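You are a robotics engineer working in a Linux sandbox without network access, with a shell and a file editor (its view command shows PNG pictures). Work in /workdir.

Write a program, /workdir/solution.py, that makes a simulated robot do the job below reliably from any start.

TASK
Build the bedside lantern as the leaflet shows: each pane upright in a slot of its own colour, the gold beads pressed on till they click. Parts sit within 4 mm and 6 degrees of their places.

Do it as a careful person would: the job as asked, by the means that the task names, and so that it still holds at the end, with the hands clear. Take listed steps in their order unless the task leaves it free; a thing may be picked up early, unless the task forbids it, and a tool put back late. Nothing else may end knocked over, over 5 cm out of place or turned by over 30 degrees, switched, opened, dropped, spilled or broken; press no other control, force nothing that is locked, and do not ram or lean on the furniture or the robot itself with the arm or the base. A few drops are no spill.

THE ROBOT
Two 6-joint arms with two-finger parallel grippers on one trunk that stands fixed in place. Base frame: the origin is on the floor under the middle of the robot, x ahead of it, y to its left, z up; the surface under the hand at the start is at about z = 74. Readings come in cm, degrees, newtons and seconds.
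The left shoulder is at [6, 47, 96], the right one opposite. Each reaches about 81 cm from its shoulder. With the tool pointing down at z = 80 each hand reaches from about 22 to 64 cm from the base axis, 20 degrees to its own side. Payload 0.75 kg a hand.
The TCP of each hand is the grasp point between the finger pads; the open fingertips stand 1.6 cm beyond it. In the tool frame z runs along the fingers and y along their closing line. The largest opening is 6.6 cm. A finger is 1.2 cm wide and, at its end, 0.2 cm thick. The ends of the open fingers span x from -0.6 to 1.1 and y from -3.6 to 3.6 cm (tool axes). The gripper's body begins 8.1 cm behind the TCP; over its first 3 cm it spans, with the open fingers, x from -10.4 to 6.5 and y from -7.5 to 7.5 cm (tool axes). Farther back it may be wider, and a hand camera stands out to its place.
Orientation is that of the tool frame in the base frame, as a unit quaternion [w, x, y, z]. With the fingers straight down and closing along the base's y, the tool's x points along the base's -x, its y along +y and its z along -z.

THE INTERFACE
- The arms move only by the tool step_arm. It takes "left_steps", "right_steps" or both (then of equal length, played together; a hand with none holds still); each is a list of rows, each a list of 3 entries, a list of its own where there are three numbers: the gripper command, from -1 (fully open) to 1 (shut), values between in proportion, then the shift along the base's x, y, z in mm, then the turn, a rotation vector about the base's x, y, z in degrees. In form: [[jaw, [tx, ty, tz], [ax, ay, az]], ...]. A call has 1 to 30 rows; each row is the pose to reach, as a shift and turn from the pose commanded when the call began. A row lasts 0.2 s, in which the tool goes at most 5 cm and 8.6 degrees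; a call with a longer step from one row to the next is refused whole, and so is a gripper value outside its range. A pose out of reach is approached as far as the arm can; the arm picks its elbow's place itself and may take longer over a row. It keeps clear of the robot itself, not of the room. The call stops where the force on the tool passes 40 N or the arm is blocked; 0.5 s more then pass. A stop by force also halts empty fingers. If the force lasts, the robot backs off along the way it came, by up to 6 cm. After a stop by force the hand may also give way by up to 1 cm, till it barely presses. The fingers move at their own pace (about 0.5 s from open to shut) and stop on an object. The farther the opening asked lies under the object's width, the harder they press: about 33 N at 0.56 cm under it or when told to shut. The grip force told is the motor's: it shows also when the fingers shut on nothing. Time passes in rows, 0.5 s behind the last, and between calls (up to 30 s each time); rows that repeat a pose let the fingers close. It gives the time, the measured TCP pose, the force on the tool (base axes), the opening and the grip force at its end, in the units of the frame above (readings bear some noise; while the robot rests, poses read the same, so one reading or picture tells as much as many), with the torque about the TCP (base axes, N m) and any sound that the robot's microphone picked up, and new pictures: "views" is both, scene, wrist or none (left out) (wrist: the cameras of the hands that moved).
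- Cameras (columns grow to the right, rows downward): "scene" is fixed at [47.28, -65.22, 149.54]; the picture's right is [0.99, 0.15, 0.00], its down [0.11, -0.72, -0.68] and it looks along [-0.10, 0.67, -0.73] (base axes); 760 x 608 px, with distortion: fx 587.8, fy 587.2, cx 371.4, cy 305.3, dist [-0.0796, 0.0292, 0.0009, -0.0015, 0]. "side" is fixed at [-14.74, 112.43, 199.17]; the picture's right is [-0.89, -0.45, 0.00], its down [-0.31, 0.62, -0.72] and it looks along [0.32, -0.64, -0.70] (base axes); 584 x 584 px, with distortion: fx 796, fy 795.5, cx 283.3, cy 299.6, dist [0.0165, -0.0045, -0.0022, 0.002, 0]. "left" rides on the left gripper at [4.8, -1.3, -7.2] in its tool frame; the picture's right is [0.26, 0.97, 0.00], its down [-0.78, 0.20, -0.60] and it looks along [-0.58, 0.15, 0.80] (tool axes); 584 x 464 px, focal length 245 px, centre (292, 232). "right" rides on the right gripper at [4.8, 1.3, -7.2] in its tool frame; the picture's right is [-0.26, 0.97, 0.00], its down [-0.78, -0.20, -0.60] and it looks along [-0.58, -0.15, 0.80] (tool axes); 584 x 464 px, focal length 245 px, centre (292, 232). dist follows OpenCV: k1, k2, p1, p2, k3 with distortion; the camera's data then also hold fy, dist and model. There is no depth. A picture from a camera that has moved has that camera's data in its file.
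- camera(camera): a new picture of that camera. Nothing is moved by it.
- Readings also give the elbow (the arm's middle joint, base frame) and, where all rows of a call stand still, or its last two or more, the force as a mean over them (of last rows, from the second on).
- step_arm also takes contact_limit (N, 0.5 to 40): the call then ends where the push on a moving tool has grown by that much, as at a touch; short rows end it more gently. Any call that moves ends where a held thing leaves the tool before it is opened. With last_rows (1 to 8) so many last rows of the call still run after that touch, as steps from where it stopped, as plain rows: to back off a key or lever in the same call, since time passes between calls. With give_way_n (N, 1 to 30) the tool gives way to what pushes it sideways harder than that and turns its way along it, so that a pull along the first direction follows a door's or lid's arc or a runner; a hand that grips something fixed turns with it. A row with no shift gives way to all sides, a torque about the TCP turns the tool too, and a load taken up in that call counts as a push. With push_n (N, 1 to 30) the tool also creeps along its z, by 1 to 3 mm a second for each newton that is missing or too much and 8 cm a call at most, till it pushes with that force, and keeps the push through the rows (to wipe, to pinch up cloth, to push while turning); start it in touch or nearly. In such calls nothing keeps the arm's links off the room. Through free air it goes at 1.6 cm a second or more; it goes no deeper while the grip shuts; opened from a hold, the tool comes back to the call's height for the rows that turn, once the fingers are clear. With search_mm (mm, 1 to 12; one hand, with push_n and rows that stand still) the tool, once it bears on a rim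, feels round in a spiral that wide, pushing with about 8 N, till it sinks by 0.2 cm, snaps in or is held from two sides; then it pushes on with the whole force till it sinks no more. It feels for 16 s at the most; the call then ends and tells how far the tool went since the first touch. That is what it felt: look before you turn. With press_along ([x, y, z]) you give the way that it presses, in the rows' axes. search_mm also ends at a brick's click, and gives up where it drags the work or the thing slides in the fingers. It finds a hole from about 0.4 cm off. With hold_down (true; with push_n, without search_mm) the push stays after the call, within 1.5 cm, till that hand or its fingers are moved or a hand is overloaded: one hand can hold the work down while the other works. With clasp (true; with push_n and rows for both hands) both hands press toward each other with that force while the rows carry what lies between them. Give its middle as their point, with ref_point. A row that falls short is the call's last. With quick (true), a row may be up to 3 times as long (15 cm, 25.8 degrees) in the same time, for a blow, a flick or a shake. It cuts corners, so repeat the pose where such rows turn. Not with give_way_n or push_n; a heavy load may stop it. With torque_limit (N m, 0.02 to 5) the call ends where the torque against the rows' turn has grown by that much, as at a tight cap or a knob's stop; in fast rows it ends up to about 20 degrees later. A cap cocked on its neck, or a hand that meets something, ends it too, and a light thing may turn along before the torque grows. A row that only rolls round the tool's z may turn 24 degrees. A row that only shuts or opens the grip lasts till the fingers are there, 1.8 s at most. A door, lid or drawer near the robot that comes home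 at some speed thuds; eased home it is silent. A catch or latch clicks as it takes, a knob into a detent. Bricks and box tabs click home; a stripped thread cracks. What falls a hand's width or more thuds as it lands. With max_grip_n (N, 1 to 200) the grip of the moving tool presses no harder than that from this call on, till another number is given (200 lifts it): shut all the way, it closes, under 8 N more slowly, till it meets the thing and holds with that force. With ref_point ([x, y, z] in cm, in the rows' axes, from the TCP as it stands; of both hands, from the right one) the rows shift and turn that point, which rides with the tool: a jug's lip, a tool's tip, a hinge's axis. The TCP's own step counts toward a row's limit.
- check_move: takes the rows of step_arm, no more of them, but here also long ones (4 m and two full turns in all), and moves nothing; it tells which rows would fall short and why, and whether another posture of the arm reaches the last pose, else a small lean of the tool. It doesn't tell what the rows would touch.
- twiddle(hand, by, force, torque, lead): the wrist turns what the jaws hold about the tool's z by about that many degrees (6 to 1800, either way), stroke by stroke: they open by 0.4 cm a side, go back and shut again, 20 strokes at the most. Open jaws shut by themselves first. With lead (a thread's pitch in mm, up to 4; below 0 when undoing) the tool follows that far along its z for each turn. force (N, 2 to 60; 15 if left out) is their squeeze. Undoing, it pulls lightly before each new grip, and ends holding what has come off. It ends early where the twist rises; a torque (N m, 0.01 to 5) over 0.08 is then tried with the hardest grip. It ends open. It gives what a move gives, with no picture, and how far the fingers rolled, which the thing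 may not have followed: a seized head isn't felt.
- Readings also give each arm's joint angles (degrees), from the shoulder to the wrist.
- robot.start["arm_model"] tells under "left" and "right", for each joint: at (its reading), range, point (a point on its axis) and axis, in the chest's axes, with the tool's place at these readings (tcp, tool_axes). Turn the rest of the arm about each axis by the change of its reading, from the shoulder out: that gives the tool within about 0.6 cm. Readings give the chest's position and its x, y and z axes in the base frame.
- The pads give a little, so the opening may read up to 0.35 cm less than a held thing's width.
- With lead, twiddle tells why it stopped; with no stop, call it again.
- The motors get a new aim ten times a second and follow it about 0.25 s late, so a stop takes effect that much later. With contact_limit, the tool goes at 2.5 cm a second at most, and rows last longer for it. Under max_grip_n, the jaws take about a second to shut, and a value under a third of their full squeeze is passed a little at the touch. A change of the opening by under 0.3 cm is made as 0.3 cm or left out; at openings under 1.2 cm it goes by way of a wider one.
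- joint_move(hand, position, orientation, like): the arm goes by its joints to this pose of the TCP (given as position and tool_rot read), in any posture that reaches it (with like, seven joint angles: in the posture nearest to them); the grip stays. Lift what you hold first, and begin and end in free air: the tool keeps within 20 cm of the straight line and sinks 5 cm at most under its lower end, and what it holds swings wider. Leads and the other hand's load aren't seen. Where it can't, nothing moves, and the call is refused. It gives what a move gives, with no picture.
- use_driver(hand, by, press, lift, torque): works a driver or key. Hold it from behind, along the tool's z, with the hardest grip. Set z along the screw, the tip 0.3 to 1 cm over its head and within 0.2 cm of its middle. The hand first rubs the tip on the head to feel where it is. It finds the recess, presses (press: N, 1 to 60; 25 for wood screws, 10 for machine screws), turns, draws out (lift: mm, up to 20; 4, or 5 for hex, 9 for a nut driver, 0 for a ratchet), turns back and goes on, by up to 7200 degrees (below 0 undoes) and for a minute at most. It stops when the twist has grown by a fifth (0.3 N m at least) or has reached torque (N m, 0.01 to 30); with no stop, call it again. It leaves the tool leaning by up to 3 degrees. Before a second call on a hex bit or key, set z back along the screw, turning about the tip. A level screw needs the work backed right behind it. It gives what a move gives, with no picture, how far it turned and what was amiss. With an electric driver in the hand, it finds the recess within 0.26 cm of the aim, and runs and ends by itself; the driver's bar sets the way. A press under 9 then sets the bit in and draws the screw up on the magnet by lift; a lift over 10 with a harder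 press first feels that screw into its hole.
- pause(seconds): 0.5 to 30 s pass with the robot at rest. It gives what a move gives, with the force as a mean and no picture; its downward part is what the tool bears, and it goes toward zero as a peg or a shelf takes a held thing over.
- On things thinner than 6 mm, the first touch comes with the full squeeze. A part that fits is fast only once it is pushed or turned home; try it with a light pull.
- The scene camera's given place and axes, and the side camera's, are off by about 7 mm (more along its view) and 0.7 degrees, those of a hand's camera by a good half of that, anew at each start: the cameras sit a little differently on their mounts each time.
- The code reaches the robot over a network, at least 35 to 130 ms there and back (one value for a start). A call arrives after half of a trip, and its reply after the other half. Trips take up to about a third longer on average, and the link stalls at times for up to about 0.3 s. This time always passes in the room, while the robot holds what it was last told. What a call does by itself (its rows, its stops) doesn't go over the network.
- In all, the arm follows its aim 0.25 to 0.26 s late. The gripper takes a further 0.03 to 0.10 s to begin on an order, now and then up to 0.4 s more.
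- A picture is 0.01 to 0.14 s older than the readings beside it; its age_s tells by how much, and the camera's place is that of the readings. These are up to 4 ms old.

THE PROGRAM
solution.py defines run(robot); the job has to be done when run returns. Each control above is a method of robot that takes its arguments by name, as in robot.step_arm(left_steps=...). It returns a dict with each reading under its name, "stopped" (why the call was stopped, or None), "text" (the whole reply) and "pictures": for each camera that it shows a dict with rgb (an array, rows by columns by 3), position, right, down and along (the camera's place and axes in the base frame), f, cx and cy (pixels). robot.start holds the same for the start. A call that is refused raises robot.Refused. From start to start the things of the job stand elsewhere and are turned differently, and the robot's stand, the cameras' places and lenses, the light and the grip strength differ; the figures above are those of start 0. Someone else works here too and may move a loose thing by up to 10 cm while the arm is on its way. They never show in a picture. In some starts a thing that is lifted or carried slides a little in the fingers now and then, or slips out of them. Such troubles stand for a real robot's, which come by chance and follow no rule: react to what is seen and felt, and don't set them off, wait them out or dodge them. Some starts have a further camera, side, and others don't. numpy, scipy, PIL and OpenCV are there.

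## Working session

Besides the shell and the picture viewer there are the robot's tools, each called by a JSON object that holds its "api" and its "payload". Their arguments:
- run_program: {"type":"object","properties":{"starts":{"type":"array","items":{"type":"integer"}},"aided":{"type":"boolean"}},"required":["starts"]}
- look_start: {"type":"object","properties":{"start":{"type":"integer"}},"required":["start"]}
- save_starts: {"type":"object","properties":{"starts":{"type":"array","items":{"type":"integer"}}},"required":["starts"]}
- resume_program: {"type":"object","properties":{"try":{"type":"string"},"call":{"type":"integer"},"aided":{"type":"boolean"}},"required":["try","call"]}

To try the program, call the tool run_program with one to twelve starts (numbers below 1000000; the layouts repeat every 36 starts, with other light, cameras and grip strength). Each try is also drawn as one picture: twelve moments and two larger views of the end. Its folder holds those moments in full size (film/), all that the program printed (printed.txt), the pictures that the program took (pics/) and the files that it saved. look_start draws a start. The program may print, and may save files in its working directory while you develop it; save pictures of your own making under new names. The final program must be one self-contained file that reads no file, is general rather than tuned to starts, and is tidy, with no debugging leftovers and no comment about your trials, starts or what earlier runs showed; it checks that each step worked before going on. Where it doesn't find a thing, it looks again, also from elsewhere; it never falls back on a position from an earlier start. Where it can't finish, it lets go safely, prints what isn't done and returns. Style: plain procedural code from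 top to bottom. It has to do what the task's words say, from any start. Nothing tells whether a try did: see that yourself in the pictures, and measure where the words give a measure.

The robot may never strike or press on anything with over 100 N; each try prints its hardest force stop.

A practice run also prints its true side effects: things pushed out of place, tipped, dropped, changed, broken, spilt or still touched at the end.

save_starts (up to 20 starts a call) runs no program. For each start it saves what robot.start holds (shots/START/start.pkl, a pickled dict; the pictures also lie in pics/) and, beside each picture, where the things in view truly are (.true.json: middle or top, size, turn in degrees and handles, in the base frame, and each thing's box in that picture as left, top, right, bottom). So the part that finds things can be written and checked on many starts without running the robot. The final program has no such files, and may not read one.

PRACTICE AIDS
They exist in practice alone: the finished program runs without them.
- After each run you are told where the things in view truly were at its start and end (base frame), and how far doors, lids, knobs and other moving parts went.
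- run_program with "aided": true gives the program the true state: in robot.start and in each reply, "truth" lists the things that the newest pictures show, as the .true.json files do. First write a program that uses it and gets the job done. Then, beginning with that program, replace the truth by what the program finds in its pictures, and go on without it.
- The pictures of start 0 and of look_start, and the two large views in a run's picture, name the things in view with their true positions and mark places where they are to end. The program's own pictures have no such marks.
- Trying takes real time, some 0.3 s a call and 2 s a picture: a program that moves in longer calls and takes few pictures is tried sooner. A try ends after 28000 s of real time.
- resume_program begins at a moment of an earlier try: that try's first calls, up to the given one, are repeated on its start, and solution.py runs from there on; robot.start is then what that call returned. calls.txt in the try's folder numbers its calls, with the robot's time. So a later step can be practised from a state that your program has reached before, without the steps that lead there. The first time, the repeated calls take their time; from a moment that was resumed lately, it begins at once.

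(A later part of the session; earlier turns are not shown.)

{"api": "run_program", "payload": {"starts": [0], "aided": true}}

```text
start 0: the program crashed; ended at 392 s after 261 calls; force stops 0; side effects: ln pane0 is still touched; picture: runs/014_start0/film.png
truly, at the start (base frame, cm): lantern plinth middle [51.5, 3.0, 76.5], turned -90.0 degrees; electric candle middle [55.8, -11.8, 78.0], turned 30.0 degrees; lantern post middle [38.5, -12.0, 81.7], turned -90.0 degrees; lantern post middle [38.5, -16.4, 81.7], turned -90.0 degrees; lantern post middle [38.5, -20.8, 81.7], turned -90.0 degrees; lantern post middle [38.5, -25.2, 81.7], turned -90.0 degrees; lantern post middle [38.5, -29.6, 81.7], turned -90.0 degrees; lantern post middle [38.5, -34.0, 81.7], turned -90.0 degrees; green pane middle [41.8, 39.0, 80.4], turned -90.0 degrees; blue pane middle [41.8, 30.0, 80.4], turned -90.0 degrees; orange pane middle [41.8, 21.0, 80.4], turned -90.0 degrees; green pane middle [56.8, 30.0, 80.4], turned -90.0 degrees; blue pane middle [56.8, 21.0, 80.4], turned -90.0 degrees; orange pane middle [56.8, 39.0, 80.4], turned -90.0 degrees; lantern roof middle [56.7, -28.8, 77.4], turned -178.0 degrees; gold bead middle [32.6, 23.6, 75.4], turned 2.0 degrees
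truly, at the end (base frame, cm): lantern plinth middle [51.5, 3.0, 76.5], turned -90.0 degrees; electric candle middle [51.5, 3.0, 80.0], turned 46.0 degrees; lantern post middle [38.5, -12.0, 81.7], turned -90.0 degrees; lantern post middle [38.5, -16.4, 81.7], turned -90.0 degrees; lantern post middle [38.5, -20.8, 81.7], turned -90.0 degrees; lantern post middle [38.5, -25.2, 81.7], turned -90.0 degrees; lantern post middle [38.5, -29.6, 81.7], turned -90.0 degrees; lantern post middle [38.5, -34.0, 81.7], turned -90.0 degrees; green pane middle [48.1, 8.8, 95.8], turned 30.0 degrees; blue pane middle [44.3, 3.0, 82.4], turned -90.0 degrees; orange pane middle [55.0, 8.8, 82.4], turned -30.0 degrees; green pane middle [55.0, -2.8, 82.4], turned -150.0 degrees; blue pane middle [57.8, 3.1, 82.4], turned -90.0 degrees; orange pane middle [48.4, -2.5, 82.4], turned -30.0 degrees; lantern roof middle [56.7, -28.8, 77.4], turned -178.0 degrees; gold bead middle [32.6, 23.6, 75.4], turned 2.0 degrees
  #243 lower -0.10 miss [ 0.14 -0.07  0.1 ] F [0.4 0.1 3.2]
    ends bead 1 right [ 0.7  50.    0.75 32.  ] 15.5
  #246 look right n10 mean 0.60
 put pane 1 [-0.04 -0.02 -0.   -0.19 -3.08  0.38] plinth [-0.03 -0.01  0.   -0.23 -0.01 -0.2 ]
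#246 t=364 cpu=17 STEP green pane slot2
 plan pane 2 cost 0.37 left width 0.52 tilt 30 -> slot2
    ends bead 3 left  [ 0.64 58.    0.62 44.  ] 12.4
    ends bead 1 left  [ 0.67 29.    0.49 40.  ] 20.7
  #250 look left  n18 mean 0.47
    ends bead 3 left  [ 0.6  63.    0.58 44.  ] 13.4
    ends bead 1 left  [ 0.75 28.    0.45 41.  ] 29.1
  #252 look left  n15 mean 0.58 LOW roof 0.27/12
    settle [-0.14 -0.19 -0.16]
    settle [-0.13 -0.03 -0.02]
    settle [-0.03  0.09 -0.11]
    ends bead 3 left  [ 0.64 59.    0.59 41.  ] 15.5
  #257 look left  n7 mean 0.68 pane 2 0.61/137 d[ 0.06 -0.1   0.03] sd 0.18
Traceback (most recent call last):
  File "solution.py", line 1441, in run
    if not bring(world, kind, place, [place for _, place in steps[:number]]):
           ~~~~~^^^^^^^^^^^^^^^^^^^^^^^^^^^^^^^^^^^^^^^^^^^^^^^^^^^^^^^^^^^^
  File "solution.py", line 1418, in bring
    unload(world, hand, end)
    ~~~~~~^^^^^^^^^^^^^^^^^^
  File "solution.py", line 1396, in unload
    put(world, hand, place)
    ~~~^^^^^^^^^^^^^^^^^^^^
  File "solution.py", line 1309, in put
    cameras = [OTHER[hand], hand] if depth and post_watcher(world, hand, place, line, swept) else [hand]
                                               ~~~~~~~~~~~~^^^^^^^^^^^^^^^^^^^^^^^^^^^^^^^^^
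  File "solution.py", line 1287, in post_watcher
    return go_and_see(world, OTHER[hand], points[1], wish, points, bodies + [(GRIPPER_SHAPE, hover)], swept)
  File "solution.py", line 1149, in go_and_see
    follow(world, hand, steps)
    ~~~~~~^^^^^^^^^^^^^^^^^^^^
  File "solution.py", line 1043, in follow
    return play(world, hand, commands)
  File "solution.py", line 1023, in play
    reply = world["robot"].step_arm(**{hand + "_steps": rows}, **options)
  File "solution.py", line 1469, in f
    if _D['calls'] > _D.get('limit', 2500): _pk.dump(_D['log'], open('dbg/moves.pkl', 'wb')); raise KeyError('dev stop')
                                                                                              ^^^^^^^^^^^^^^^^^^^^^^^^^^
KeyError: 'dev stop'
```

```bash
cd /workdir && wc -l src/*.py hooks.py && cat runs/014_start0/printed.txt | head -250
```

```text
   75 src/a_base.py
   69 src/b_solid.py
  107 src/c_edges.py
   90 src/d_kit.py
   46 src/e_arm.py
  126 src/f_model.py
  238 src/g_look.py
  255 src/h_plan.py
  202 src/i_move.py
  158 src/j_skills.py
   79 src/k_job.py
   59 hooks.py
 1504 total
    found? plinth scene 0.08 0.11/281 [ 56.84 -29.38  76.56]
    found? plinth scene 0.49 0.54/253 [51.17  2.47 76.56]
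    found? roof scene 0.55 0.62/186 [ 56.29 -29.17  77.51]
    found? candle scene 0.71 0.72/59 [ 55.43 -12.21  78.08]
    found? bead 0 scene 0.92 0.72/24 [ 29.5  -34.73  74.96]
    found? bead 1 scene 0.82 0.71/15 [48.11 27.25 75.55]
    found? bead 2 scene 0.51 0.56/11 [41.31 19.13 75.86]
  #6 look scene n13 mean 0.60
    found? bead 2 side  0.85 0.62/15 [32.2  23.38 75.5 ]
    found? bead 3 side  0.92 0.72/15 [28.64 31.14 74.89]
  #7 look side  n17 mean 0.60
    ends bead 2 left  [ 0.63 30.    0.47 41.  ] 4.9
    found? bead 4 left  0.71 0.70/25 [38.45  2.28 75.48]
    found? bead 5 left  0.85 0.74/24 [36.67 21.26 75.48]
  #9 look left  n12 mean 0.64
    ends bead 2 left  [ 0.65 30.    0.47 40.  ] 10.4
    ends bead 3 left  [ 0.65 31.    0.79 33.  ] -4.3
  #11 look left  n11 mean 0.60 LOW plinth 0.31/36
    ends bead 5 left  [ 0.75 31.    0.66 46.  ] 2.8
    ends bead 2 left  [ 0.71 41.    0.41 60.  ] 22.5
  #13 look left  n13 mean 0.59 LOW roof 0.36/29
    ends bead 5 left  [ 0.58 35.    0.67 36.  ] -0.5
    ends bead 2 left  [ 0.72 36.    0.58 36.  ] 27.7
    ends bead 1 left  [ 0.62 33.    0.62 40.  ] 0.0
  #15 look left  n13 mean 0.64
    ends bead 5 left  [ 0.61 30.    0.66 21.  ] -0.7
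    ends bead 3 left  [ 0.62 25.    0.52 23.  ] 6.8
  #17 look left  n16 mean 0.55
    ends bead 4 left  [ 0.76 33.    0.64 33.  ] 3.9
    ends bead 1 left  [ 0.7  32.    0.57 47.  ] 3.9
  #19 look left  n16 mean 0.67
    ends bead 3 left  [ 0.68 25.    0.49 33.  ] 11.7
    ends bead 4 left  [ 0.73 24.    0.56 26.  ] 8.0
  #21 look left  n10 mean 0.64
    ends bead 0 left  [ 0.54 25.    0.55 16.  ] -0.1
    ends bead 4 left  [ 0.65 50.    0.38 70.  ] 21.5
  #23 look left  n12 mean 0.64
    ends bead 4 right [ 0.7  35.    0.74 24.  ] 20.5
  #27 look right n13 mean 0.59 LOW bead 1 0.27/21
    ends bead 0 right [ 0.73 31.    0.74 31.  ] -0.2
  #29 look right n9 mean 0.59
  #31 look right n11 mean 0.59
    ends bead 4 right [ 0.59 35.    0.74 25.  ] 16.8
  #33 look right n12 mean 0.59 LOW post 2 0.32/123
  #35 look right n14 mean 0.58
    ends bead 5 right [ 0.5  44.    0.61 30.  ] -2.9
    ends bead 4 right [ 0.6  47.    0.61 35.  ] 16.4
  #37 look right n12 mean 0.63
    ends bead 0 right [ 0.62 34.    0.65 26.  ] -0.5
    ends bead 4 right [ 0.57 34.    0.68 26.  ] 13.7
  #39 look right n11 mean 0.58 LOW post 0 0.32/55
    ends bead 5 right [ 0.67 37.    0.43 54.  ] 11.7
  #41 look right n10 mean 0.68
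#43 t=97 cpu=8 STEP candle ring
 plan candle cost 0.03 right width 3.79 tilt 30 -> ring
  #47 look right n4 mean 0.69
  #49 look right n4 mean 0.63
    settle [-0.04 -0.12 -0.08]
    settle [-0.07 -0.01 -0.07]
  #53 look right n4 mean 0.64 candle 0.52/208 d[ 0.04 -0.02  0.03] sd 0.04
    ends bead 1 right [ 0.73 37.    0.67 54.  ] 6.3
  #56 look right n5 mean 0.65 candle 0.58/198 d[-0.04 -0.03  0.01] sd 0.03
    ends bead 4 left  [ 0.59 36.    0.31 56.  ] 23.7
  #57 look left  n13 mean 0.67 candle 0.59/67 d[-0.02 -0.02  0.02] sd 0.02
    settle [-0.08  0.01  0.06]
    settle [-0.05  0.07  0.19]
    settle [0.08 0.06 0.5 ]
    settle [0.12 0.09 0.48]
    settle [0.18 0.16 0.38]
    settle [ 0.08  0.03 -0.04]
    ends bead 4 left  [ 0.6  36.    0.32 57.  ] 34.0
  #65 look left  n13 mean 0.65 candle 0.70/67 d[-0.01 -0.03  0.01] sd 0.05
    ends bead 1 right [ 0.7  38.    0.66 58.  ] 7.6
  #66 look right n4 mean 0.66 candle 0.59/199 d[ 0.02  0.01 -0.  ] sd 0.02
    settle [ 0.07  0.05 -0.05]
   #67 lower 0.61 miss [ 0.01  0.01 -0.16] F [-2.8 -2.6  1.4]
   #68 lower 0.26 miss [-0.03 -0.03 -0.21] F [-4.  -4.5  2.3]
   #69 lower -0.10 miss [0.   0.01 0.14] F [-6.8 -8.2  4. ]
  #72 look left  n13 mean 0.67
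 put candle [-0.02 -0.    0.   -0.05 -0.13  0.01] plinth [-0.03  0.05 -0.01  0.04  0.05 -0.  ]
#72 t=132 cpu=9 STEP green pane slot5
 plan pane 4 cost 1.98 left width 5.63 tilt 45 -> slot5
  #76 look left  n4 mean 0.68
  #78 look left  n4 mean 0.61
    settle [-0.12  0.16 -0.25]
    settle [-0.02  0.06  0.06]
  #82 look left  n4 mean 0.69 pane 4 0.67/253 d[ 0.31  0.08 -0.01] sd 0.12
  #88 look left  n7 mean 0.68 pane 4 0.70/253 d[-0.03 -0.02 -0.06] sd 0.06
    ends bead 1 right [ 0.73 28.    0.67 44.  ] 9.2
  #89 look right n9 mean 0.68 pane 4 0.68/80 d[-0.01  0.02 -0.01] sd 0.03
    settle [-0.01  0.05  0.2 ]
    settle [-0.02 -0.13  0.24]
    settle [-0.09 -0.09  0.21]
    settle [-0.14  0.05  0.14]
    settle [ 0.22 -0.21  0.67]
    settle [ 0.21 -0.06  0.04]
    ends bead 1 right [ 0.77 28.    0.63 44.  ] 13.1
  #97 look right n9 mean 0.68 pane 4 0.59/80 d[ 0.01 -0.01  0.02] sd 0.06
  #98 look left  n7 mean 0.69 pane 4 0.69/253 d[ 0.03 -0.01  0.03] sd 0.03
    settle [ 0.16 -0.03 -0.01]
    settle [ 0.16 -0.03 -0.01]
    settle [-0.04  0.07 -0.15]
    settle [ 0.24 -0.21  0.49]
    settle [-0.12 -0.07 -0.  ]
    settle [-0.14  0.04 -0.06]
    settle [0.07 0.   0.08]
    ends bead 1 right [ 0.77 29.    0.63 44.  ] 17.2
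  #104 look right n9 mean 0.68 pane 4 0.59/79 d[-0.   -0.02 -0.  ] sd 0.05
  #105 look left  n6 mean 0.67 pane 4 0.70/252 d[-0.01 -0.   -0.02] sd 0.03
    settle [0.09 0.02 0.11]
   #106 lower 1.63 miss [-0.   -0.12 -0.14] F [ 0.  -0.7  1.6]
   #107 lower 1.05 miss [ 0.08  0.01 -0.14] F [ 1.6 -2.4  2.1]
   #108 lower 0.48 miss [ 0.11  0.   -0.01] F [ 0.9 -0.3  2.5]
   #109 lower -0.10 miss [ 0.18 -0.05  0.11] F [ 2.3 -2.1  5.5]
    ends bead 1 right [ 0.77 28.    0.63 44.  ] 21.2
  #112 look right n9 mean 0.69
 put pane 4 [ 0.01  0.    0.01 -0.1   1.1  -0.01] plinth [-0.03  0.01 -0.    0.02  0.02 -0.02]
#112 t=186 cpu=11 STEP blue pane slot0
 plan pane 3 cost 1.42 left width 0.52 tilt 60 -> slot0
  #116 look left  n13 mean 0.67
  #118 look left  n13 mean 0.67
    settle [-0.06 -0.18  0.12]
    settle [-0.03  0.05  0.09]
  #122 look left  n13 mean 0.66 pane 3 0.73/131 d[ 0.03 -0.19  0.13] sd 0.27
  #125 look left  n9 mean 0.53 pane 3 0.74/132 d[-0.03 -0.02  0.05] sd 0.31
  #126 look right n6 mean 0.68 pane 3 0.76/214 d[-0.13  0.41 -0.17] sd 0.05
    settle [-0.24 -0.13  0.17]
    settle [-0.14 -0.03  0.36]
    settle [ 0.06 -0.1   0.36]
    settle [ 0.14  0.19 -0.13]
    settle [-0.02  0.18  0.08]
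    settle [-0.17 -0.07  0.31]
  #134 look right n6 mean 0.68 pane 3 0.72/174 d[-0.    0.16 -0.  ] sd 0.05
  #135 look left  n13 mean 0.53 pane 3 0.73/131 d[ 0.13  0.01 -0.05] sd 0.04
    settle [-0.29 -0.23  0.36]
    settle [-0.29 -0.23  0.36]
    settle [-0.29 -0.24  0.39]
    settle [0.34 0.18 0.22]
    settle [-0.03 -0.02 -0.17]
    settle [-0.    0.04  0.2 ]
    settle [-0.1  -0.03  0.27]
  #141 look right n6 mean 0.67 pane 3 0.73/172 d[-0.03  0.03 -0.01] sd 0.05
  #142 look left  n13 mean 0.56 pane 3 0.73/131 d[-0.01 -0.01 -0.01] sd 0.03
    settle [-0.05 -0.05  0.29]
   #143 lower 1.63 miss [-0.12  0.09 -0.38] F [-10.9   3.7   0.7]
   #144 lower 1.05 miss [-0.01  0.1  -0.44] F [-4.8  3.4  2.1]
   #145 lower 0.48 miss [0.12 0.06 0.15] F [ 0.4 -0.4  1.9]
   #146 lower -0.10 miss [0.11 0.03 0.17] F [-6.9  3.3  6.3]
  #149 look right n6 mean 0.69
 put pane 3 [-0.05  0.06 -0.03 -0.01 -3.21  0.02] plinth [-0.02  0.   -0.   -0.06  0.09  0.04]
#149 t=230 cpu=12 STEP orange pane slot4
 plan pane 5 cost 0.47 left width 0.52 tilt 45 -> slot4
    ends bead 1 left  [ 0.44 54.    0.66 37.  ] 12.9
  #153 look left  n14 mean 0.58
  #155 look left  n12 mean 0.51
    settle [-0.17 -0.29  0.  ]
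    settle [-0.    0.02  0.17]
    settle [0.13 0.07 0.25]
    settle [-0.14  0.03 -0.04]
    settle [-0.25  0.03 -0.12]
    settle [-0.   -0.02 -0.05]
  #163 look left  n16 mean 0.60 pane 5 0.69/116 d[ 0.1  -0.34  0.08] sd 0.19
  #169 look left  n6 mean 0.68 pane 5 0.70/131 d[ 0.13 -0.12  0.04] sd 0.18
  #170 look right n15 mean 0.63 pane 5 0.79/186 d[-0.55  0.26 -0.05] sd 0.04 LOW pane 1 0.38/23 LOW pane 2 0.35/12
    settle [0.04 0.13 0.02]
    settle [ 0.03 -0.02  0.14]
  #174 look right n14 mean 0.60 pane 5 0.69/195 d[-0.02 -0.01 -0.02] sd 0.06 LOW pane 1 0.31/23
  #175 look left  n7 mean 0.64 pane 5 0.61/125 d[-0.    0.    0.01] sd 0.04
    settle [ 0.05 -0.02  0.16]
   #176 lower 1.63 miss [ 0.03  0.14 -0.24] F [0.3 3.  2.2]
   #177 lower 1.05 miss [ 0.04 -0.09 -0.02] F [ 0.2 -0.2  2.6]
   #178 lower 0.48 miss [ 0.05 -0.07 -0.03] F [ 1.3 -1.3  3.1]
   #179 lower -0.10 miss [ 0.11 -0.11  0.12] F [ 2.1 -1.   2.8]
  #182 look right n14 mean 0.63 LOW pane 2 0.28/15
 put pane 5 [ 0.03 -0.09  0.05  0.64  2.31 -0.01] plinth [-0.04  0.01 -0.01 -0.15 -0.01  0.01]
#182 t=278 cpu=13 STEP orange pane slot1
 plan pane 0 cost 0.18 left width 0.52 tilt 30 -> slot1
  #186 look left  n13 mean 0.54
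    ends bead 5 left  [ 0.77 51.    0.7  41.  ] 14.6
  #188 look left  n12 mean 0.53
    settle [-0.2  -0.1  -0.26]
    settle [-0.02  0.04  0.04]
  #192 look left  n10 mean 0.65 pane 0 0.67/128 d[ 0.08 -0.32 -0.06] sd 0.16
  #195 look left  n7 mean 0.65 pane 0 0.61/140 d[-0.05  0.05 -0.12] sd 0.16
    ends bead 5 right [ 0.66 31.    0.42 46.  ] 22.1
  #196 look right n11 mean 0.70 pane 0 0.69/209 d[-0.37  0.16  0.01] sd 0.05
    settle [-0.07  0.12 -0.  ]
    settle [ 0.   -0.01  0.11]
    ends bead 5 right [ 0.7  32.    0.39 48.  ] 32.0
  #200 look right n11 mean 0.71 pane 0 0.74/174 d[-0.02  0.02 -0.01] sd 0.06
  #201 look left  n8 mean 0.61 pane 0 0.54/134 d[-0.02 -0.01 -0.14] sd 0.04
    settle [ 0.04 -0.01  0.25]
   #202 lower 1.63 miss [-0.11  0.14 -0.03] F [-4.   3.4  3. ]
   #203 lower 1.05 miss [-0.02  0.09 -0.22] F [-6.6  5.5  0.4]
   #204 lower 0.48 miss [ 0.1  -0.02  0.  ] F [ 0.  -0.8  2.2]
   #205 lower -0.10 miss [ 0.15 -0.05  0.07] F [ 1.5 -0.4  3.3]
  #208 look right n11 mean 0.70
 put pane 0 [-0.01 -0.07 -0.01  0.14 -0.52 -0.07] plinth [-0.02 -0.03 -0.   -0.22 -0.04 -0.14]
#208 t=313 cpu=15 STEP blue pane slot3
 plan pane 1 cost 0.26 left width 0.52 tilt 30 -> slot3
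    ends bead 1 left  [ 0.47 59.    0.65 44.  ] 4.7
  #212 look left  n14 mean 0.50
    ends bead 1 left  [ 0.44 63.    0.68 46.  ] -6.3
  #214 look left  n13 mean 0.56 LOW plinth 0.36/56
    settle [-0.22 -0.22 -0.14]
    settle [-0.07 -0.04  0.05]
    ends bead 1 left  [ 0.74 44.    0.43 57.  ] 19.8
  #218 look left  n9 mean 0.63 pane 1 0.65/137 d[ 0.04 -0.26 -0.27] sd 0.16
  #223 look left  n16 mean 0.65 pane 1 0.66/139 d[ 0.03 -0.03 -0.04] sd 0.15
    ends bead 1 right [ 0.7  50.    0.71 31.  ] 19.6
  #224 look right n11 mean 0.67 pane 1 0.78/189 d[-0.03  0.3  -0.01] sd 0.04
    settle [-0.1   0.03 -0.09]
    settle [-0.09 -0.01  0.13]
    settle [-0.03 -0.09  0.15]
    settle [ 0.1  -0.06  0.17]
    settle [ 0.12 -0.    0.15]
    settle [ 0.03  0.1  -0.01]
    ends bead 1 right [ 0.7  50.    0.73 31.  ] 18.5
  #232 look right n10 mean 0.63 pane 1 0.74/220 d[0.01 0.   0.05] sd 0.05
  #233 look left  n14 mean 0.64 pane 1 0.60/142 d[-0. -0.  0.] sd 0.03
    settle [ 0.02  0.11 -0.06]
    settle [ 0.02  0.11 -0.06]
    settle [ 0.01  0.11 -0.06]
    settle [-0.09 -0.01 -0.04]
    settle [-0.08  0.03  0.09]
    settle [ 0.01 -0.02 -0.01]
    ends bead 1 right [ 0.7  50.    0.74 32.  ] 17.1
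  #238 look right n10 mean 0.63 pane 1 0.75/220 d[ 0.01 -0.01  0.03] sd 0.04
  #239 look left  n14 mean 0.66 pane 1 0.60/141 d[-0.01 -0.    0.01] sd 0.03
    settle [ 0.01 -0.01 -0.05]
   #240 lower 1.63 miss [-0.12  0.03 -0.18] F [-5.3  5.8 -0.3]
   #241 lower 1.05 miss [ 0.23 -0.06  0.11] F [-0.1  0.3  2.7]
   #242 lower 0.48 miss [ 0.11 -0.05  0.05] F [ 1.1 -1.1  2.3]
   #243 lower -0.10 miss [ 0.14 -0.07  0.1 ] F [0.4 0.1 3.2]
    ends bead 1 right [ 0.7  50.    0.75 32.  ] 15.5
  #246 look right n10 mean 0.60
 put pane 1 [-0.04 -0.02 -0.   -0.19 -3.08  0.38] plinth [-0.03 -0.01  0.   -0.23 -0.01 -0.2 ]
#246 t=364 cpu=17 STEP green pane slot2
 plan pane 2 cost 0.37 left width 0.52 tilt 30 -> slot2
    ends bead 3 left  [ 0.64 58.    0.62 44.  ] 12.4
    ends bead 1 left  [ 0.67 29.    0.49 40.  ] 20.7
  #250 look left  n18 mean 0.47
    ends bead 3 left  [ 0.6  63.    0.58 44.  ] 13.4
    ends bead 1 left  [ 0.75 28.    0.45 41.  ] 29.1
  #252 look left  n15 mean 0.58 LOW roof 0.27/12
    settle [-0.14 -0.19 -0.16]
    settle [-0.13 -0.03 -0.02]
    settle [-0.03  0.09 -0.11]
    ends bead 3 left  [ 0.64 59.    0.59 41.  ] 15.5
  #257 look left  n7 mean 0.68 pane 2 0.61/137 d[ 0.06 -0.1   0.03] sd 0.18
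```

```bash
cd /workdir && cat src/a_base.py src/b_solid.py src/c_edges.py src/d_kit.py
```

```text
"""Builds the bedside lantern: candle, six panes, six posts, roof, six beads.

The program keeps a model of the kit and of its own arms, matches the model's edges to every picture it takes, and
plans each grip and each path in that model. Lengths are in cm, angles in degrees.
"""
import cv2
import numpy as np
from scipy.spatial import ConvexHull, cKDTree
from scipy.spatial.transform import Rotation

cv2.setNumThreads(1)

# ---------------------------------------------------------------- poses (4 x 4 matrices, or stacks of them)

UP = np.array([0.0, 0.0, 1.0])


def unit(v):
    return v / np.maximum(np.linalg.norm(v, axis=-1, keepdims=True), 1e-9)


def pose(axes, origin):
    T = np.zeros(np.broadcast_shapes(np.shape(axes)[:-2], np.shape(origin)[:-1]) + (4, 4))
    T[..., :3, :3], T[..., :3, 3], T[..., 3, 3] = axes, origin, 1
    return T


def shift(x, y=None, z=0.0):
    return pose(np.eye(3), x if y is None else np.stack(np.broadcast_arrays(x, y, z), axis=-1))


def turn(axis, degrees):
    i, j = {"x": (1, 2), "y": (2, 0), "z": (0, 1)}[axis]
    T = shift(np.zeros(np.shape(degrees) + (3,)))
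    T[..., i, i] = T[..., j, j] = np.cos(np.radians(degrees))
    T[..., j, i] = np.sin(np.radians(degrees))
    T[..., i, j] = -T[..., j, i]
    return T


def inverse(T):
    return pose(T[..., :3, :3].swapaxes(-1, -2), -(T[..., None, :3, 3] @ T[..., :3, :3])[..., 0, :])


def apply(T, points):
    origin = T[..., :3, 3] if np.ndim(points) == 1 else T[..., None, :3, 3]
    return np.asarray(points, float) @ T[..., :3, :3].swapaxes(-1, -2) + origin


def twist(v):
    """Pose from a shift and a rotation vector."""
    v = np.array(v, float)
    return pose(Rotation.from_rotvec(v[..., 3:], degrees=True).as_matrix(), v[..., :3])


def untwist(T):
    return np.concatenate([T[..., :3, 3], Rotation.from_matrix(T[..., :3, :3]).as_rotvec(degrees=True)], axis=-1)


def carry_over(T):
    """Matrix that takes a small twist in the frame T to the same motion in T's parent frame."""
    axes = T[:3, :3]
    return np.block([[axes, np.radians(np.cross(T[:3, 3], axes.T).T)], [np.zeros((3, 3)), axes]])


def heading(v):
    return np.degrees(np.arctan2(v[..., 1], v[..., 0]))


def wrap(degrees, period=360.0):
    return (degrees + period / 2) % period - period / 2


def angle_between(a, b):
    return np.degrees(np.arccos(np.clip(np.sum(unit(a) * unit(b), axis=-1), -1, 1)))


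# ---------------------------------------------------------------- convex solids

def solid(points, colour, edges=True):
    """Convex hull of the points, with its planes and, if asked, the edges that pictures are matched to."""
    points = np.asarray(points, float)
    hull = ConvexHull(points)
    face = np.repeat(np.arange(len(hull.simplices)), 3)
    corner = np.tile(np.arange(3), len(hull.simplices))
    other = hull.neighbors.ravel()
    bend = np.sum(hull.equations[face, :3] * hull.equations[other, :3], axis=1)
    keep = (face < other) & (bend < 0.9999) & edges
    face, corner, other = face[keep], corner[keep], other[keep]
    ends = np.stack([hull.simplices[face, (corner + 1) % 3], hull.simplices[face, (corner + 2) % 3]], axis=1)
    middle = (points.min(0) + points.max(0)) / 2
    return {"points": points, "colour": np.array(colour, float), "planes": np.unique(hull.equations.round(5), axis=0),
            "ends": ends, "sides": np.stack([hull.equations[face], hull.equations[other]], axis=1),
            "sharp": bend[keep] < 0.8, "middle": middle, "radius": np.linalg.norm(points - middle, axis=1).max()}


def lathe(profile, sides=24):
    """Points of a round body about z from (radius, height) pairs; with six sides the radius is that of the corners."""
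    a = np.radians((np.arange(sides) + 0.5) * 360 / sides)
    grow = 1.0 if sides == 6 else 1 + (1 - np.cos(np.pi / sides)) * 2 / 3
    return np.concatenate([np.stack([r * grow * np.cos(a), r * grow * np.sin(a), np.full(sides, z)], 1)
                           for r, z in profile])


def box(xs, ys, zs):
    return np.array([(x, y, z) for x in xs for y in ys for z in zs], float)


def shape(solids):
    """Solids gathered into one body, with their edges in common arrays."""
    first = np.cumsum([0] + [len(s["points"]) for s in solids])
    body = {key: np.concatenate([s[key] for s in solids]) for key in ("points", "sides", "sharp")}
    body["ends"] = np.concatenate([s["ends"] + k for s, k in zip(solids, first)])
    body["owner"] = np.concatenate([np.full(len(s["ends"]), k) for k, s in enumerate(solids)])
    body["middles"] = np.array([s["middle"] for s in solids])
    body["radii"] = np.array([s["radius"] for s in solids])
    body["solids"] = solids
    return body


def cast(bodies, eye, rays):
    """First hit of each unit ray on a list of (shape, pose): distance, body number, solid number and shaded colour."""
    near = np.full(len(rays), 1e-4)
    which, part = np.full(len(rays), -1), np.full(len(rays), -1)
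    colour = np.full((len(rays), 3), (150.0, 125.0, 100.0))
    for b, (body, T) in enumerate(bodies):
        origin, local = apply(inverse(T), eye), rays @ T[:3, :3]
        to = body["middles"] - origin
        tangent = np.sum(to * to, axis=1) - body["radii"] ** 2
        inside = to @ local.T > np.where(tangent > 0, np.sqrt(np.abs(tangent)), -1e9)[:, None]
        for k in np.flatnonzero(inside.any(1)):
            planes, index = body["solids"][k]["planes"], np.flatnonzero(inside[k])
            gap = planes[:, :3] @ origin + planes[:, 3]
            front = gap > 0
            if not front.any():
                continue
            nearness = (planes[:, :3] / (-gap[:, None] + 1e-12)) @ local[index].T
            enter = nearness[front].min(0)
            hit = (enter > nearness[~front].max(0, initial=0)) & (enter > near[index])
            index = index[hit]
            rise = planes[front][nearness[front][:, hit].argmin(0), :3] @ T[2, :3]
            near[index], which[index], part[index] = enter[hit], b, k
            colour[index] = body["solids"][k]["colour"] * (0.62 + 0.38 * np.maximum(rise[:, None], -0.3))
    return 1 / near, which, part, colour


# ---------------------------------------------------------------- edges in pictures

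def tint(rgb):
    """Colours as (brightness, redness, blueness) on a log scale, so that differences do not depend on the light."""
    v = np.log(np.asarray(rgb, np.float32) + 14)
    return np.stack([0.45 * v[..., 1], v[..., 0] - v[..., 1], v[..., 2] - v[..., 1]], axis=-1)


def prepare(picture):
    """A picture without lens distortion, with its pinhole data and its camera's stated pose."""
    rgb, f, centre = picture["rgb"], picture["f"], np.array([picture["cx"], picture["cy"]])
    if "dist" in picture:
        lens = np.array([[f, 0, centre[0]], [0, picture.get("fy", f), centre[1]], [0, 0, 1]])
        pinhole = np.array([[f, 0, centre[0]], [0, f, centre[1]], [0, 0, 1]])
        rgb = cv2.undistort(rgb, lens, np.array(picture["dist"], float), None, pinhole)
    rgb = cv2.GaussianBlur(rgb.astype(np.float32), (0, 0), 0.55)
    axes = Rotation.from_matrix(np.array([picture["right"], picture["down"], picture["along"]]).T).as_matrix()
    return {"rgb": rgb, "tint": tint(rgb), "f": f, "centre": centre - 0.5, "size": np.array(rgb.shape[1::-1]),
            "stated": pose(axes, picture["position"])}


def project(view, camera, points):
    p = apply(inverse(camera), points)
    return view["centre"] + view["f"] * p[..., :2] / np.maximum(p[..., 2:], 0.05), p[..., 2]


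def rays_through(view, camera, pixels):
    flat = (pixels - view["centre"]) / view["f"]
    return unit(np.c_[flat, np.ones(len(flat))] @ camera[:3, :3].T)


def in_picture(view, pixels, border=3):
    return np.all((pixels > border) & (pixels < view["size"] - 1 - border), axis=-1)


def look_up(image, pixels):
    flat = np.ascontiguousarray(pixels.reshape(len(pixels), -1, 2), np.float32)
    return cv2.remap(image, flat, None, cv2.INTER_LINEAR, borderMode=cv2.BORDER_REPLICATE).reshape(*pixels.shape[:-1], -1)


def edge_samples(view, camera, bodies, wanted, spacing=4.0, most=400):
    """Points on the visible edges of the wanted bodies, each with the colours expected on its two sides."""
    eye, found = camera[:3, 3], []
    for b in wanted:
        body, T = bodies[b]
        facing = body["sides"] @ np.r_[apply(inverse(T), eye), 1] > 0
        edge = np.flatnonzero(np.where(body["sharp"], facing.any(1), facing[:, 0] != facing[:, 1]))
        a, z = apply(T, body["points"])[body["ends"][edge].T]
        count = np.ceil(np.linalg.norm(z - a, axis=1) / 0.15).astype(int)
        i = np.repeat(np.arange(len(edge)), count)
        along = (np.arange(len(i)) - np.repeat(np.cumsum(count) - count, count) + 0.5) / count[i]
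        step = ((z - a) / count[:, None])[i]
        points = a[i] + (z - a)[i] * along[:, None]
        pixels, depth = project(view, camera, points)
        tangent = (project(view, camera, points + 0.01 * step)[0] - pixels) * 100
        length = np.cumsum(np.linalg.norm(tangent, axis=1) * (in_picture(view, pixels) & (depth > 2)))
        if len(length) and length[-1] > 0:
            k = np.flatnonzero(np.diff(np.floor(length / max(spacing, length[-1] / most)), prepend=0))
            found.append((np.full(len(k), b), body["owner"][edge[i[k]]], edge[i[k]], along[k], points[k], step[k],
                          pixels[k], unit(tangent[k, ::-1] * [1, -1])))
    if not sum(len(f[0]) for f in found):
        return None
    s = dict(zip(("body", "part", "edge", "along", "point", "step", "pixel", "normal"), map(np.concatenate, zip(*found))))
    beside = np.concatenate([s["pixel"] - 0.9 * s["normal"], s["pixel"] + 0.9 * s["normal"]])
    distance, which, part, colour = (v.reshape(2, len(s["body"]), -1) for v in
                                     cast(bodies, eye, rays_through(view, camera, beside)))
    own = (which[..., 0] == s["body"]) & (part[..., 0] == s["part"])
    clear = own | (distance[..., 0] > np.linalg.norm(s["point"] - eye, axis=1) - 0.4)
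    s["contrast"] = tint(colour[1]) - tint(colour[0])
    s["inner"] = np.where(own[0], -1.0, 1.0)
    s["colour"] = tint(np.where(own[0][:, None], colour[0], colour[1]))
    keep = own.any(0) & clear.all(0) & (np.linalg.norm(s["contrast"], axis=1) > 0.1)
    return {key: v[keep] for key, v in s.items()} if keep.sum() > 3 else None


def likeness(seen, expected):
    """0 to 1: how much a change of colour across an edge is like the expected one."""
    size, due = np.linalg.norm(seen, axis=-1), np.linalg.norm(expected, axis=-1)
    cos = np.maximum(np.sum(seen * expected, axis=-1) / (size * due + 1e-6), 0)
    return cos ** 2 * np.minimum(size / (0.06 + 0.35 * due), 1) ** 2


def edge_candidates(view, s, reach):
    """For each sample, the offsets (pixels along its normal) of the picture's edges nearby, and their likeness."""
    d = np.arange(-reach - 1.5, reach + 1.6, 0.5)
    line = s["pixel"][:, None] + d[None, :, None] * s["normal"][:, None]
    aside = 0.8 * s["normal"][:, None, ::-1] * [1, -1]
    rgb = (look_up(view["rgb"], line + aside) + look_up(view["rgb"], line - aside)) / 2
    slope = np.linalg.norm(rgb[:, 2:] - rgb[:, :-2], axis=2)
    before, peak, after = slope[:, 1:-3], slope[:, 2:-2], slope[:, 3:-1]
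    colours = tint(rgb)
    weight = likeness(colours[:, 6:] - colours[:, :-6], s["contrast"][:, None]) * (peak >= before) * (peak > after)
    weight *= in_picture(view, line[:, 3:-3], 1)
    offset = d[3:-3] + np.clip(0.25 * (after - before) / (2 * peak - before - after + 1e-6), -0.25, 0.25)
    best = np.argsort(-weight, axis=1)[:, :6]
    return np.take_along_axis(offset, best, 1), np.take_along_axis(weight, best, 1)


def edge_scores(view, s, pixels, normals, width):
    """Mean likeness of the picture's edges to the samples, for many trial placings (first axis) of them."""
    key = ("smooth", width)
    if key not in view:
        view[key] = cv2.GaussianBlur(view["tint"], (0, 0), 0.5 * width)
    seen = look_up(view[key], pixels + width * normals) - look_up(view[key], pixels - width * normals)
    return np.mean(likeness(seen, s["contrast"]) * in_picture(view, pixels), axis=1)


# ---------------------------------------------------------------- the kit; each part's origin is the middle of its foot

WOOD, STAND, CLOTH, WAX = (150, 110, 70), (105, 72, 42), (184, 161, 135), (222, 196, 158)
RED, BRASS, GOLD, DARK, GREY = (108, 49, 35), (175, 115, 35), (150, 100, 22), (36, 13, 3), (45, 42, 40)
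FRAME = {"blue": (70, 97, 148), "orange": (220, 117, 45), "green": (88, 130, 65)}
WINDOW = {"blue": (190, 200, 205), "orange": (255, 195, 120), "green": (205, 215, 140)}
TABLE_HEIGHT, BOARD_THICKNESS = 74.0, 0.6
BOARD_X, BOARD_Y = (-19.97, 12.86), (-41.8, 41.8)
DECK, SOCKET_RIM, RING_RIM, SHOULDER_HEIGHT, POST_HEIGHT, EAVES, BEAD_LENGTH = 2.02, 3.75, 2.73, 11.77, 14.1, 0.52, 2.37
CORNERS = turn("z", 30 + 60 * np.arange(6)) @ shift(7.793, 0)
SIDES = turn("z", 60 * np.arange(6)) @ shift(6.751, 0)
SIDE_COLOURS = ["blue", "orange", "green"] * 2
POST_STANDS = shift(-13.0, -15 - 4.4 * np.arange(6))
PANE_STANDS = shift(np.repeat([-9.7, 5.3], 3), np.tile([18.0, 27.0, 36.0], 2))
STAND_COLOURS = ["orange", "blue", "green", "blue", "green", "orange"]


def mouth(T, radius, height, colour):
    """The opening of a hole, as a thin disc on the surface."""
    return solid(apply(T, lathe([(radius, height - 0.01), (radius, height + 0.01)])), colour)


def board_shape():
    """The board with its stands and pegs, the table under it and the room that the leaflet takes behind it."""
    solids = [solid(box(BOARD_X, BOARD_Y, (-BOARD_THICKNESS, 0)), WOOD),
              solid(box((-24, 45), (-58, 58), (-4, -BOARD_THICKNESS)), CLOTH, edges=False)]
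    solids += [solid(box((x, x + 6), (-24, 24), (-BOARD_THICKNESS, z)), CLOTH, edges=False) for x, z in ((17, 11), (23, 22), (29, 32))]
    solids += [solid(apply(T, lathe([(1.18, 0), (1.18, 1.68)], 16)), STAND) for T in POST_STANDS]
    solids += [solid(apply(T, box((-0.68, 0.68), (-2.3, 2.3), (0, 1.2))), STAND) for T in PANE_STANDS]
    solids += [solid(lathe([(0.28, 0), (0.28, 0.6)], 8) + (-14.5, y, 0), STAND, edges=False) for y in range(-10, 11, 4)]
    return shape(solids)


def plinth_shape():
    solids = [solid(lathe([(9.683, 0), (9.683, DECK)], 6), RED),
              solid(lathe([(2.324, DECK), (2.324, RING_RIM)], 32), BRASS), mouth(np.eye(4), 1.978, RING_RIM, RED)]
    for corner, side, colour in zip(CORNERS, SIDES, SIDE_COLOURS):
        solids += [solid(apply(corner, lathe([(0.937, DECK), (0.937, SOCKET_RIM)])), BRASS),
                   mouth(corner, 0.614, SOCKET_RIM, DARK)]
        solids += [solid(apply(side, box((0.285 * s, 0.692 * s), (-2.29, 2.29), (DECK, 3.19))), FRAME[colour])
                   for s in (-1, 1)]
    return shape(solids)


def candle_shape():
    return shape([solid(lathe([(1.896, 0), (1.896, 4.96)], 32), WAX),
                  solid(lathe([(0.2, 4.96), (0.4, 5.8), (0.08, 6.8)], 12), (225, 145, 50))])


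def pane_shape(colour):
    return shape([solid(box((-0.259, 0.259), (-2.816, 2.816), (0, 11.53)), FRAME[colour]),
                  solid(box((-0.265, 0.265), (-2.453, 2.453), (3.2, 11.167)), WINDOW[colour]),
                  solid(box((-0.265, 0.265), (-2.453, 2.453), (2.6, 3.2)), WINDOW[colour], edges=False)])


def post_shape():
    return shape([solid(lathe([(0.41, 0), (0.565, 0.12), (0.565, 1.77)]), RED),
                  solid(lathe([(0.825, 1.77), (0.825, SHOULDER_HEIGHT)]), RED),
                  solid(lathe([(0.335, SHOULDER_HEIGHT), (0.335, 13.59), (0.147, POST_HEIGHT)], 16), RED)])


def roof_shape():
    solids = [solid(lathe(profile, 6), RED) for profile in
              ([(9.574, 0), (9.574, EAVES)], [(6.22, EAVES), (3.13, 1.52)], [(3.13, 1.52), (1.17, 3.21)])]
    solids.append(solid(lathe([(1.087, 3.21), (1.087, 5.14), (0.59, 5.65)]), BRASS))
    return shape(solids + [mouth(corner, 0.457, EAVES, DARK) for corner in CORNERS])


def bead_shape():
    return shape([solid(lathe([(0.78, 0), (0.875, 0.2), (0.875, 1.63), (0.8, 1.94), (0.55, BEAD_LENGTH)]), GOLD),
                  mouth(np.eye(4), 0.375, 0, DARK)])


def lying(height, middle):
    """A part on its side with its middle over the origin."""
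    return shift(-middle, 0, height) @ turn("y", 90)


# period: the turn about its own axis after which a part looks the same; rests: the ways it can lie on a flat top
KINDS = {
    "board": {"shape": board_shape(), "colour": WOOD, "period": 360, "rests": [np.eye(4)]},
    "plinth": {"shape": plinth_shape(), "colour": RED, "period": 180, "rests": [np.eye(4)]},
    "candle": {"shape": candle_shape(), "colour": WAX, "period": 15, "rests": [np.eye(4), lying(1.9, 2.5)]},
    "post": {"shape": post_shape(), "colour": RED, "period": 15, "rests": [lying(0.825, 6.8)]},
    "roof": {"shape": roof_shape(), "colour": RED, "period": 60, "rests": [np.eye(4)]},
    "bead": {"shape": bead_shape(), "colour": GOLD, "period": 15, "rests": [lying(0.875, 1.15), np.eye(4)]},
    **{colour + " pane": {"shape": pane_shape(colour), "colour": FRAME[colour], "period": 180, "rests": [lying(0.26, 5.8)]}
       for colour in FRAME}}
```

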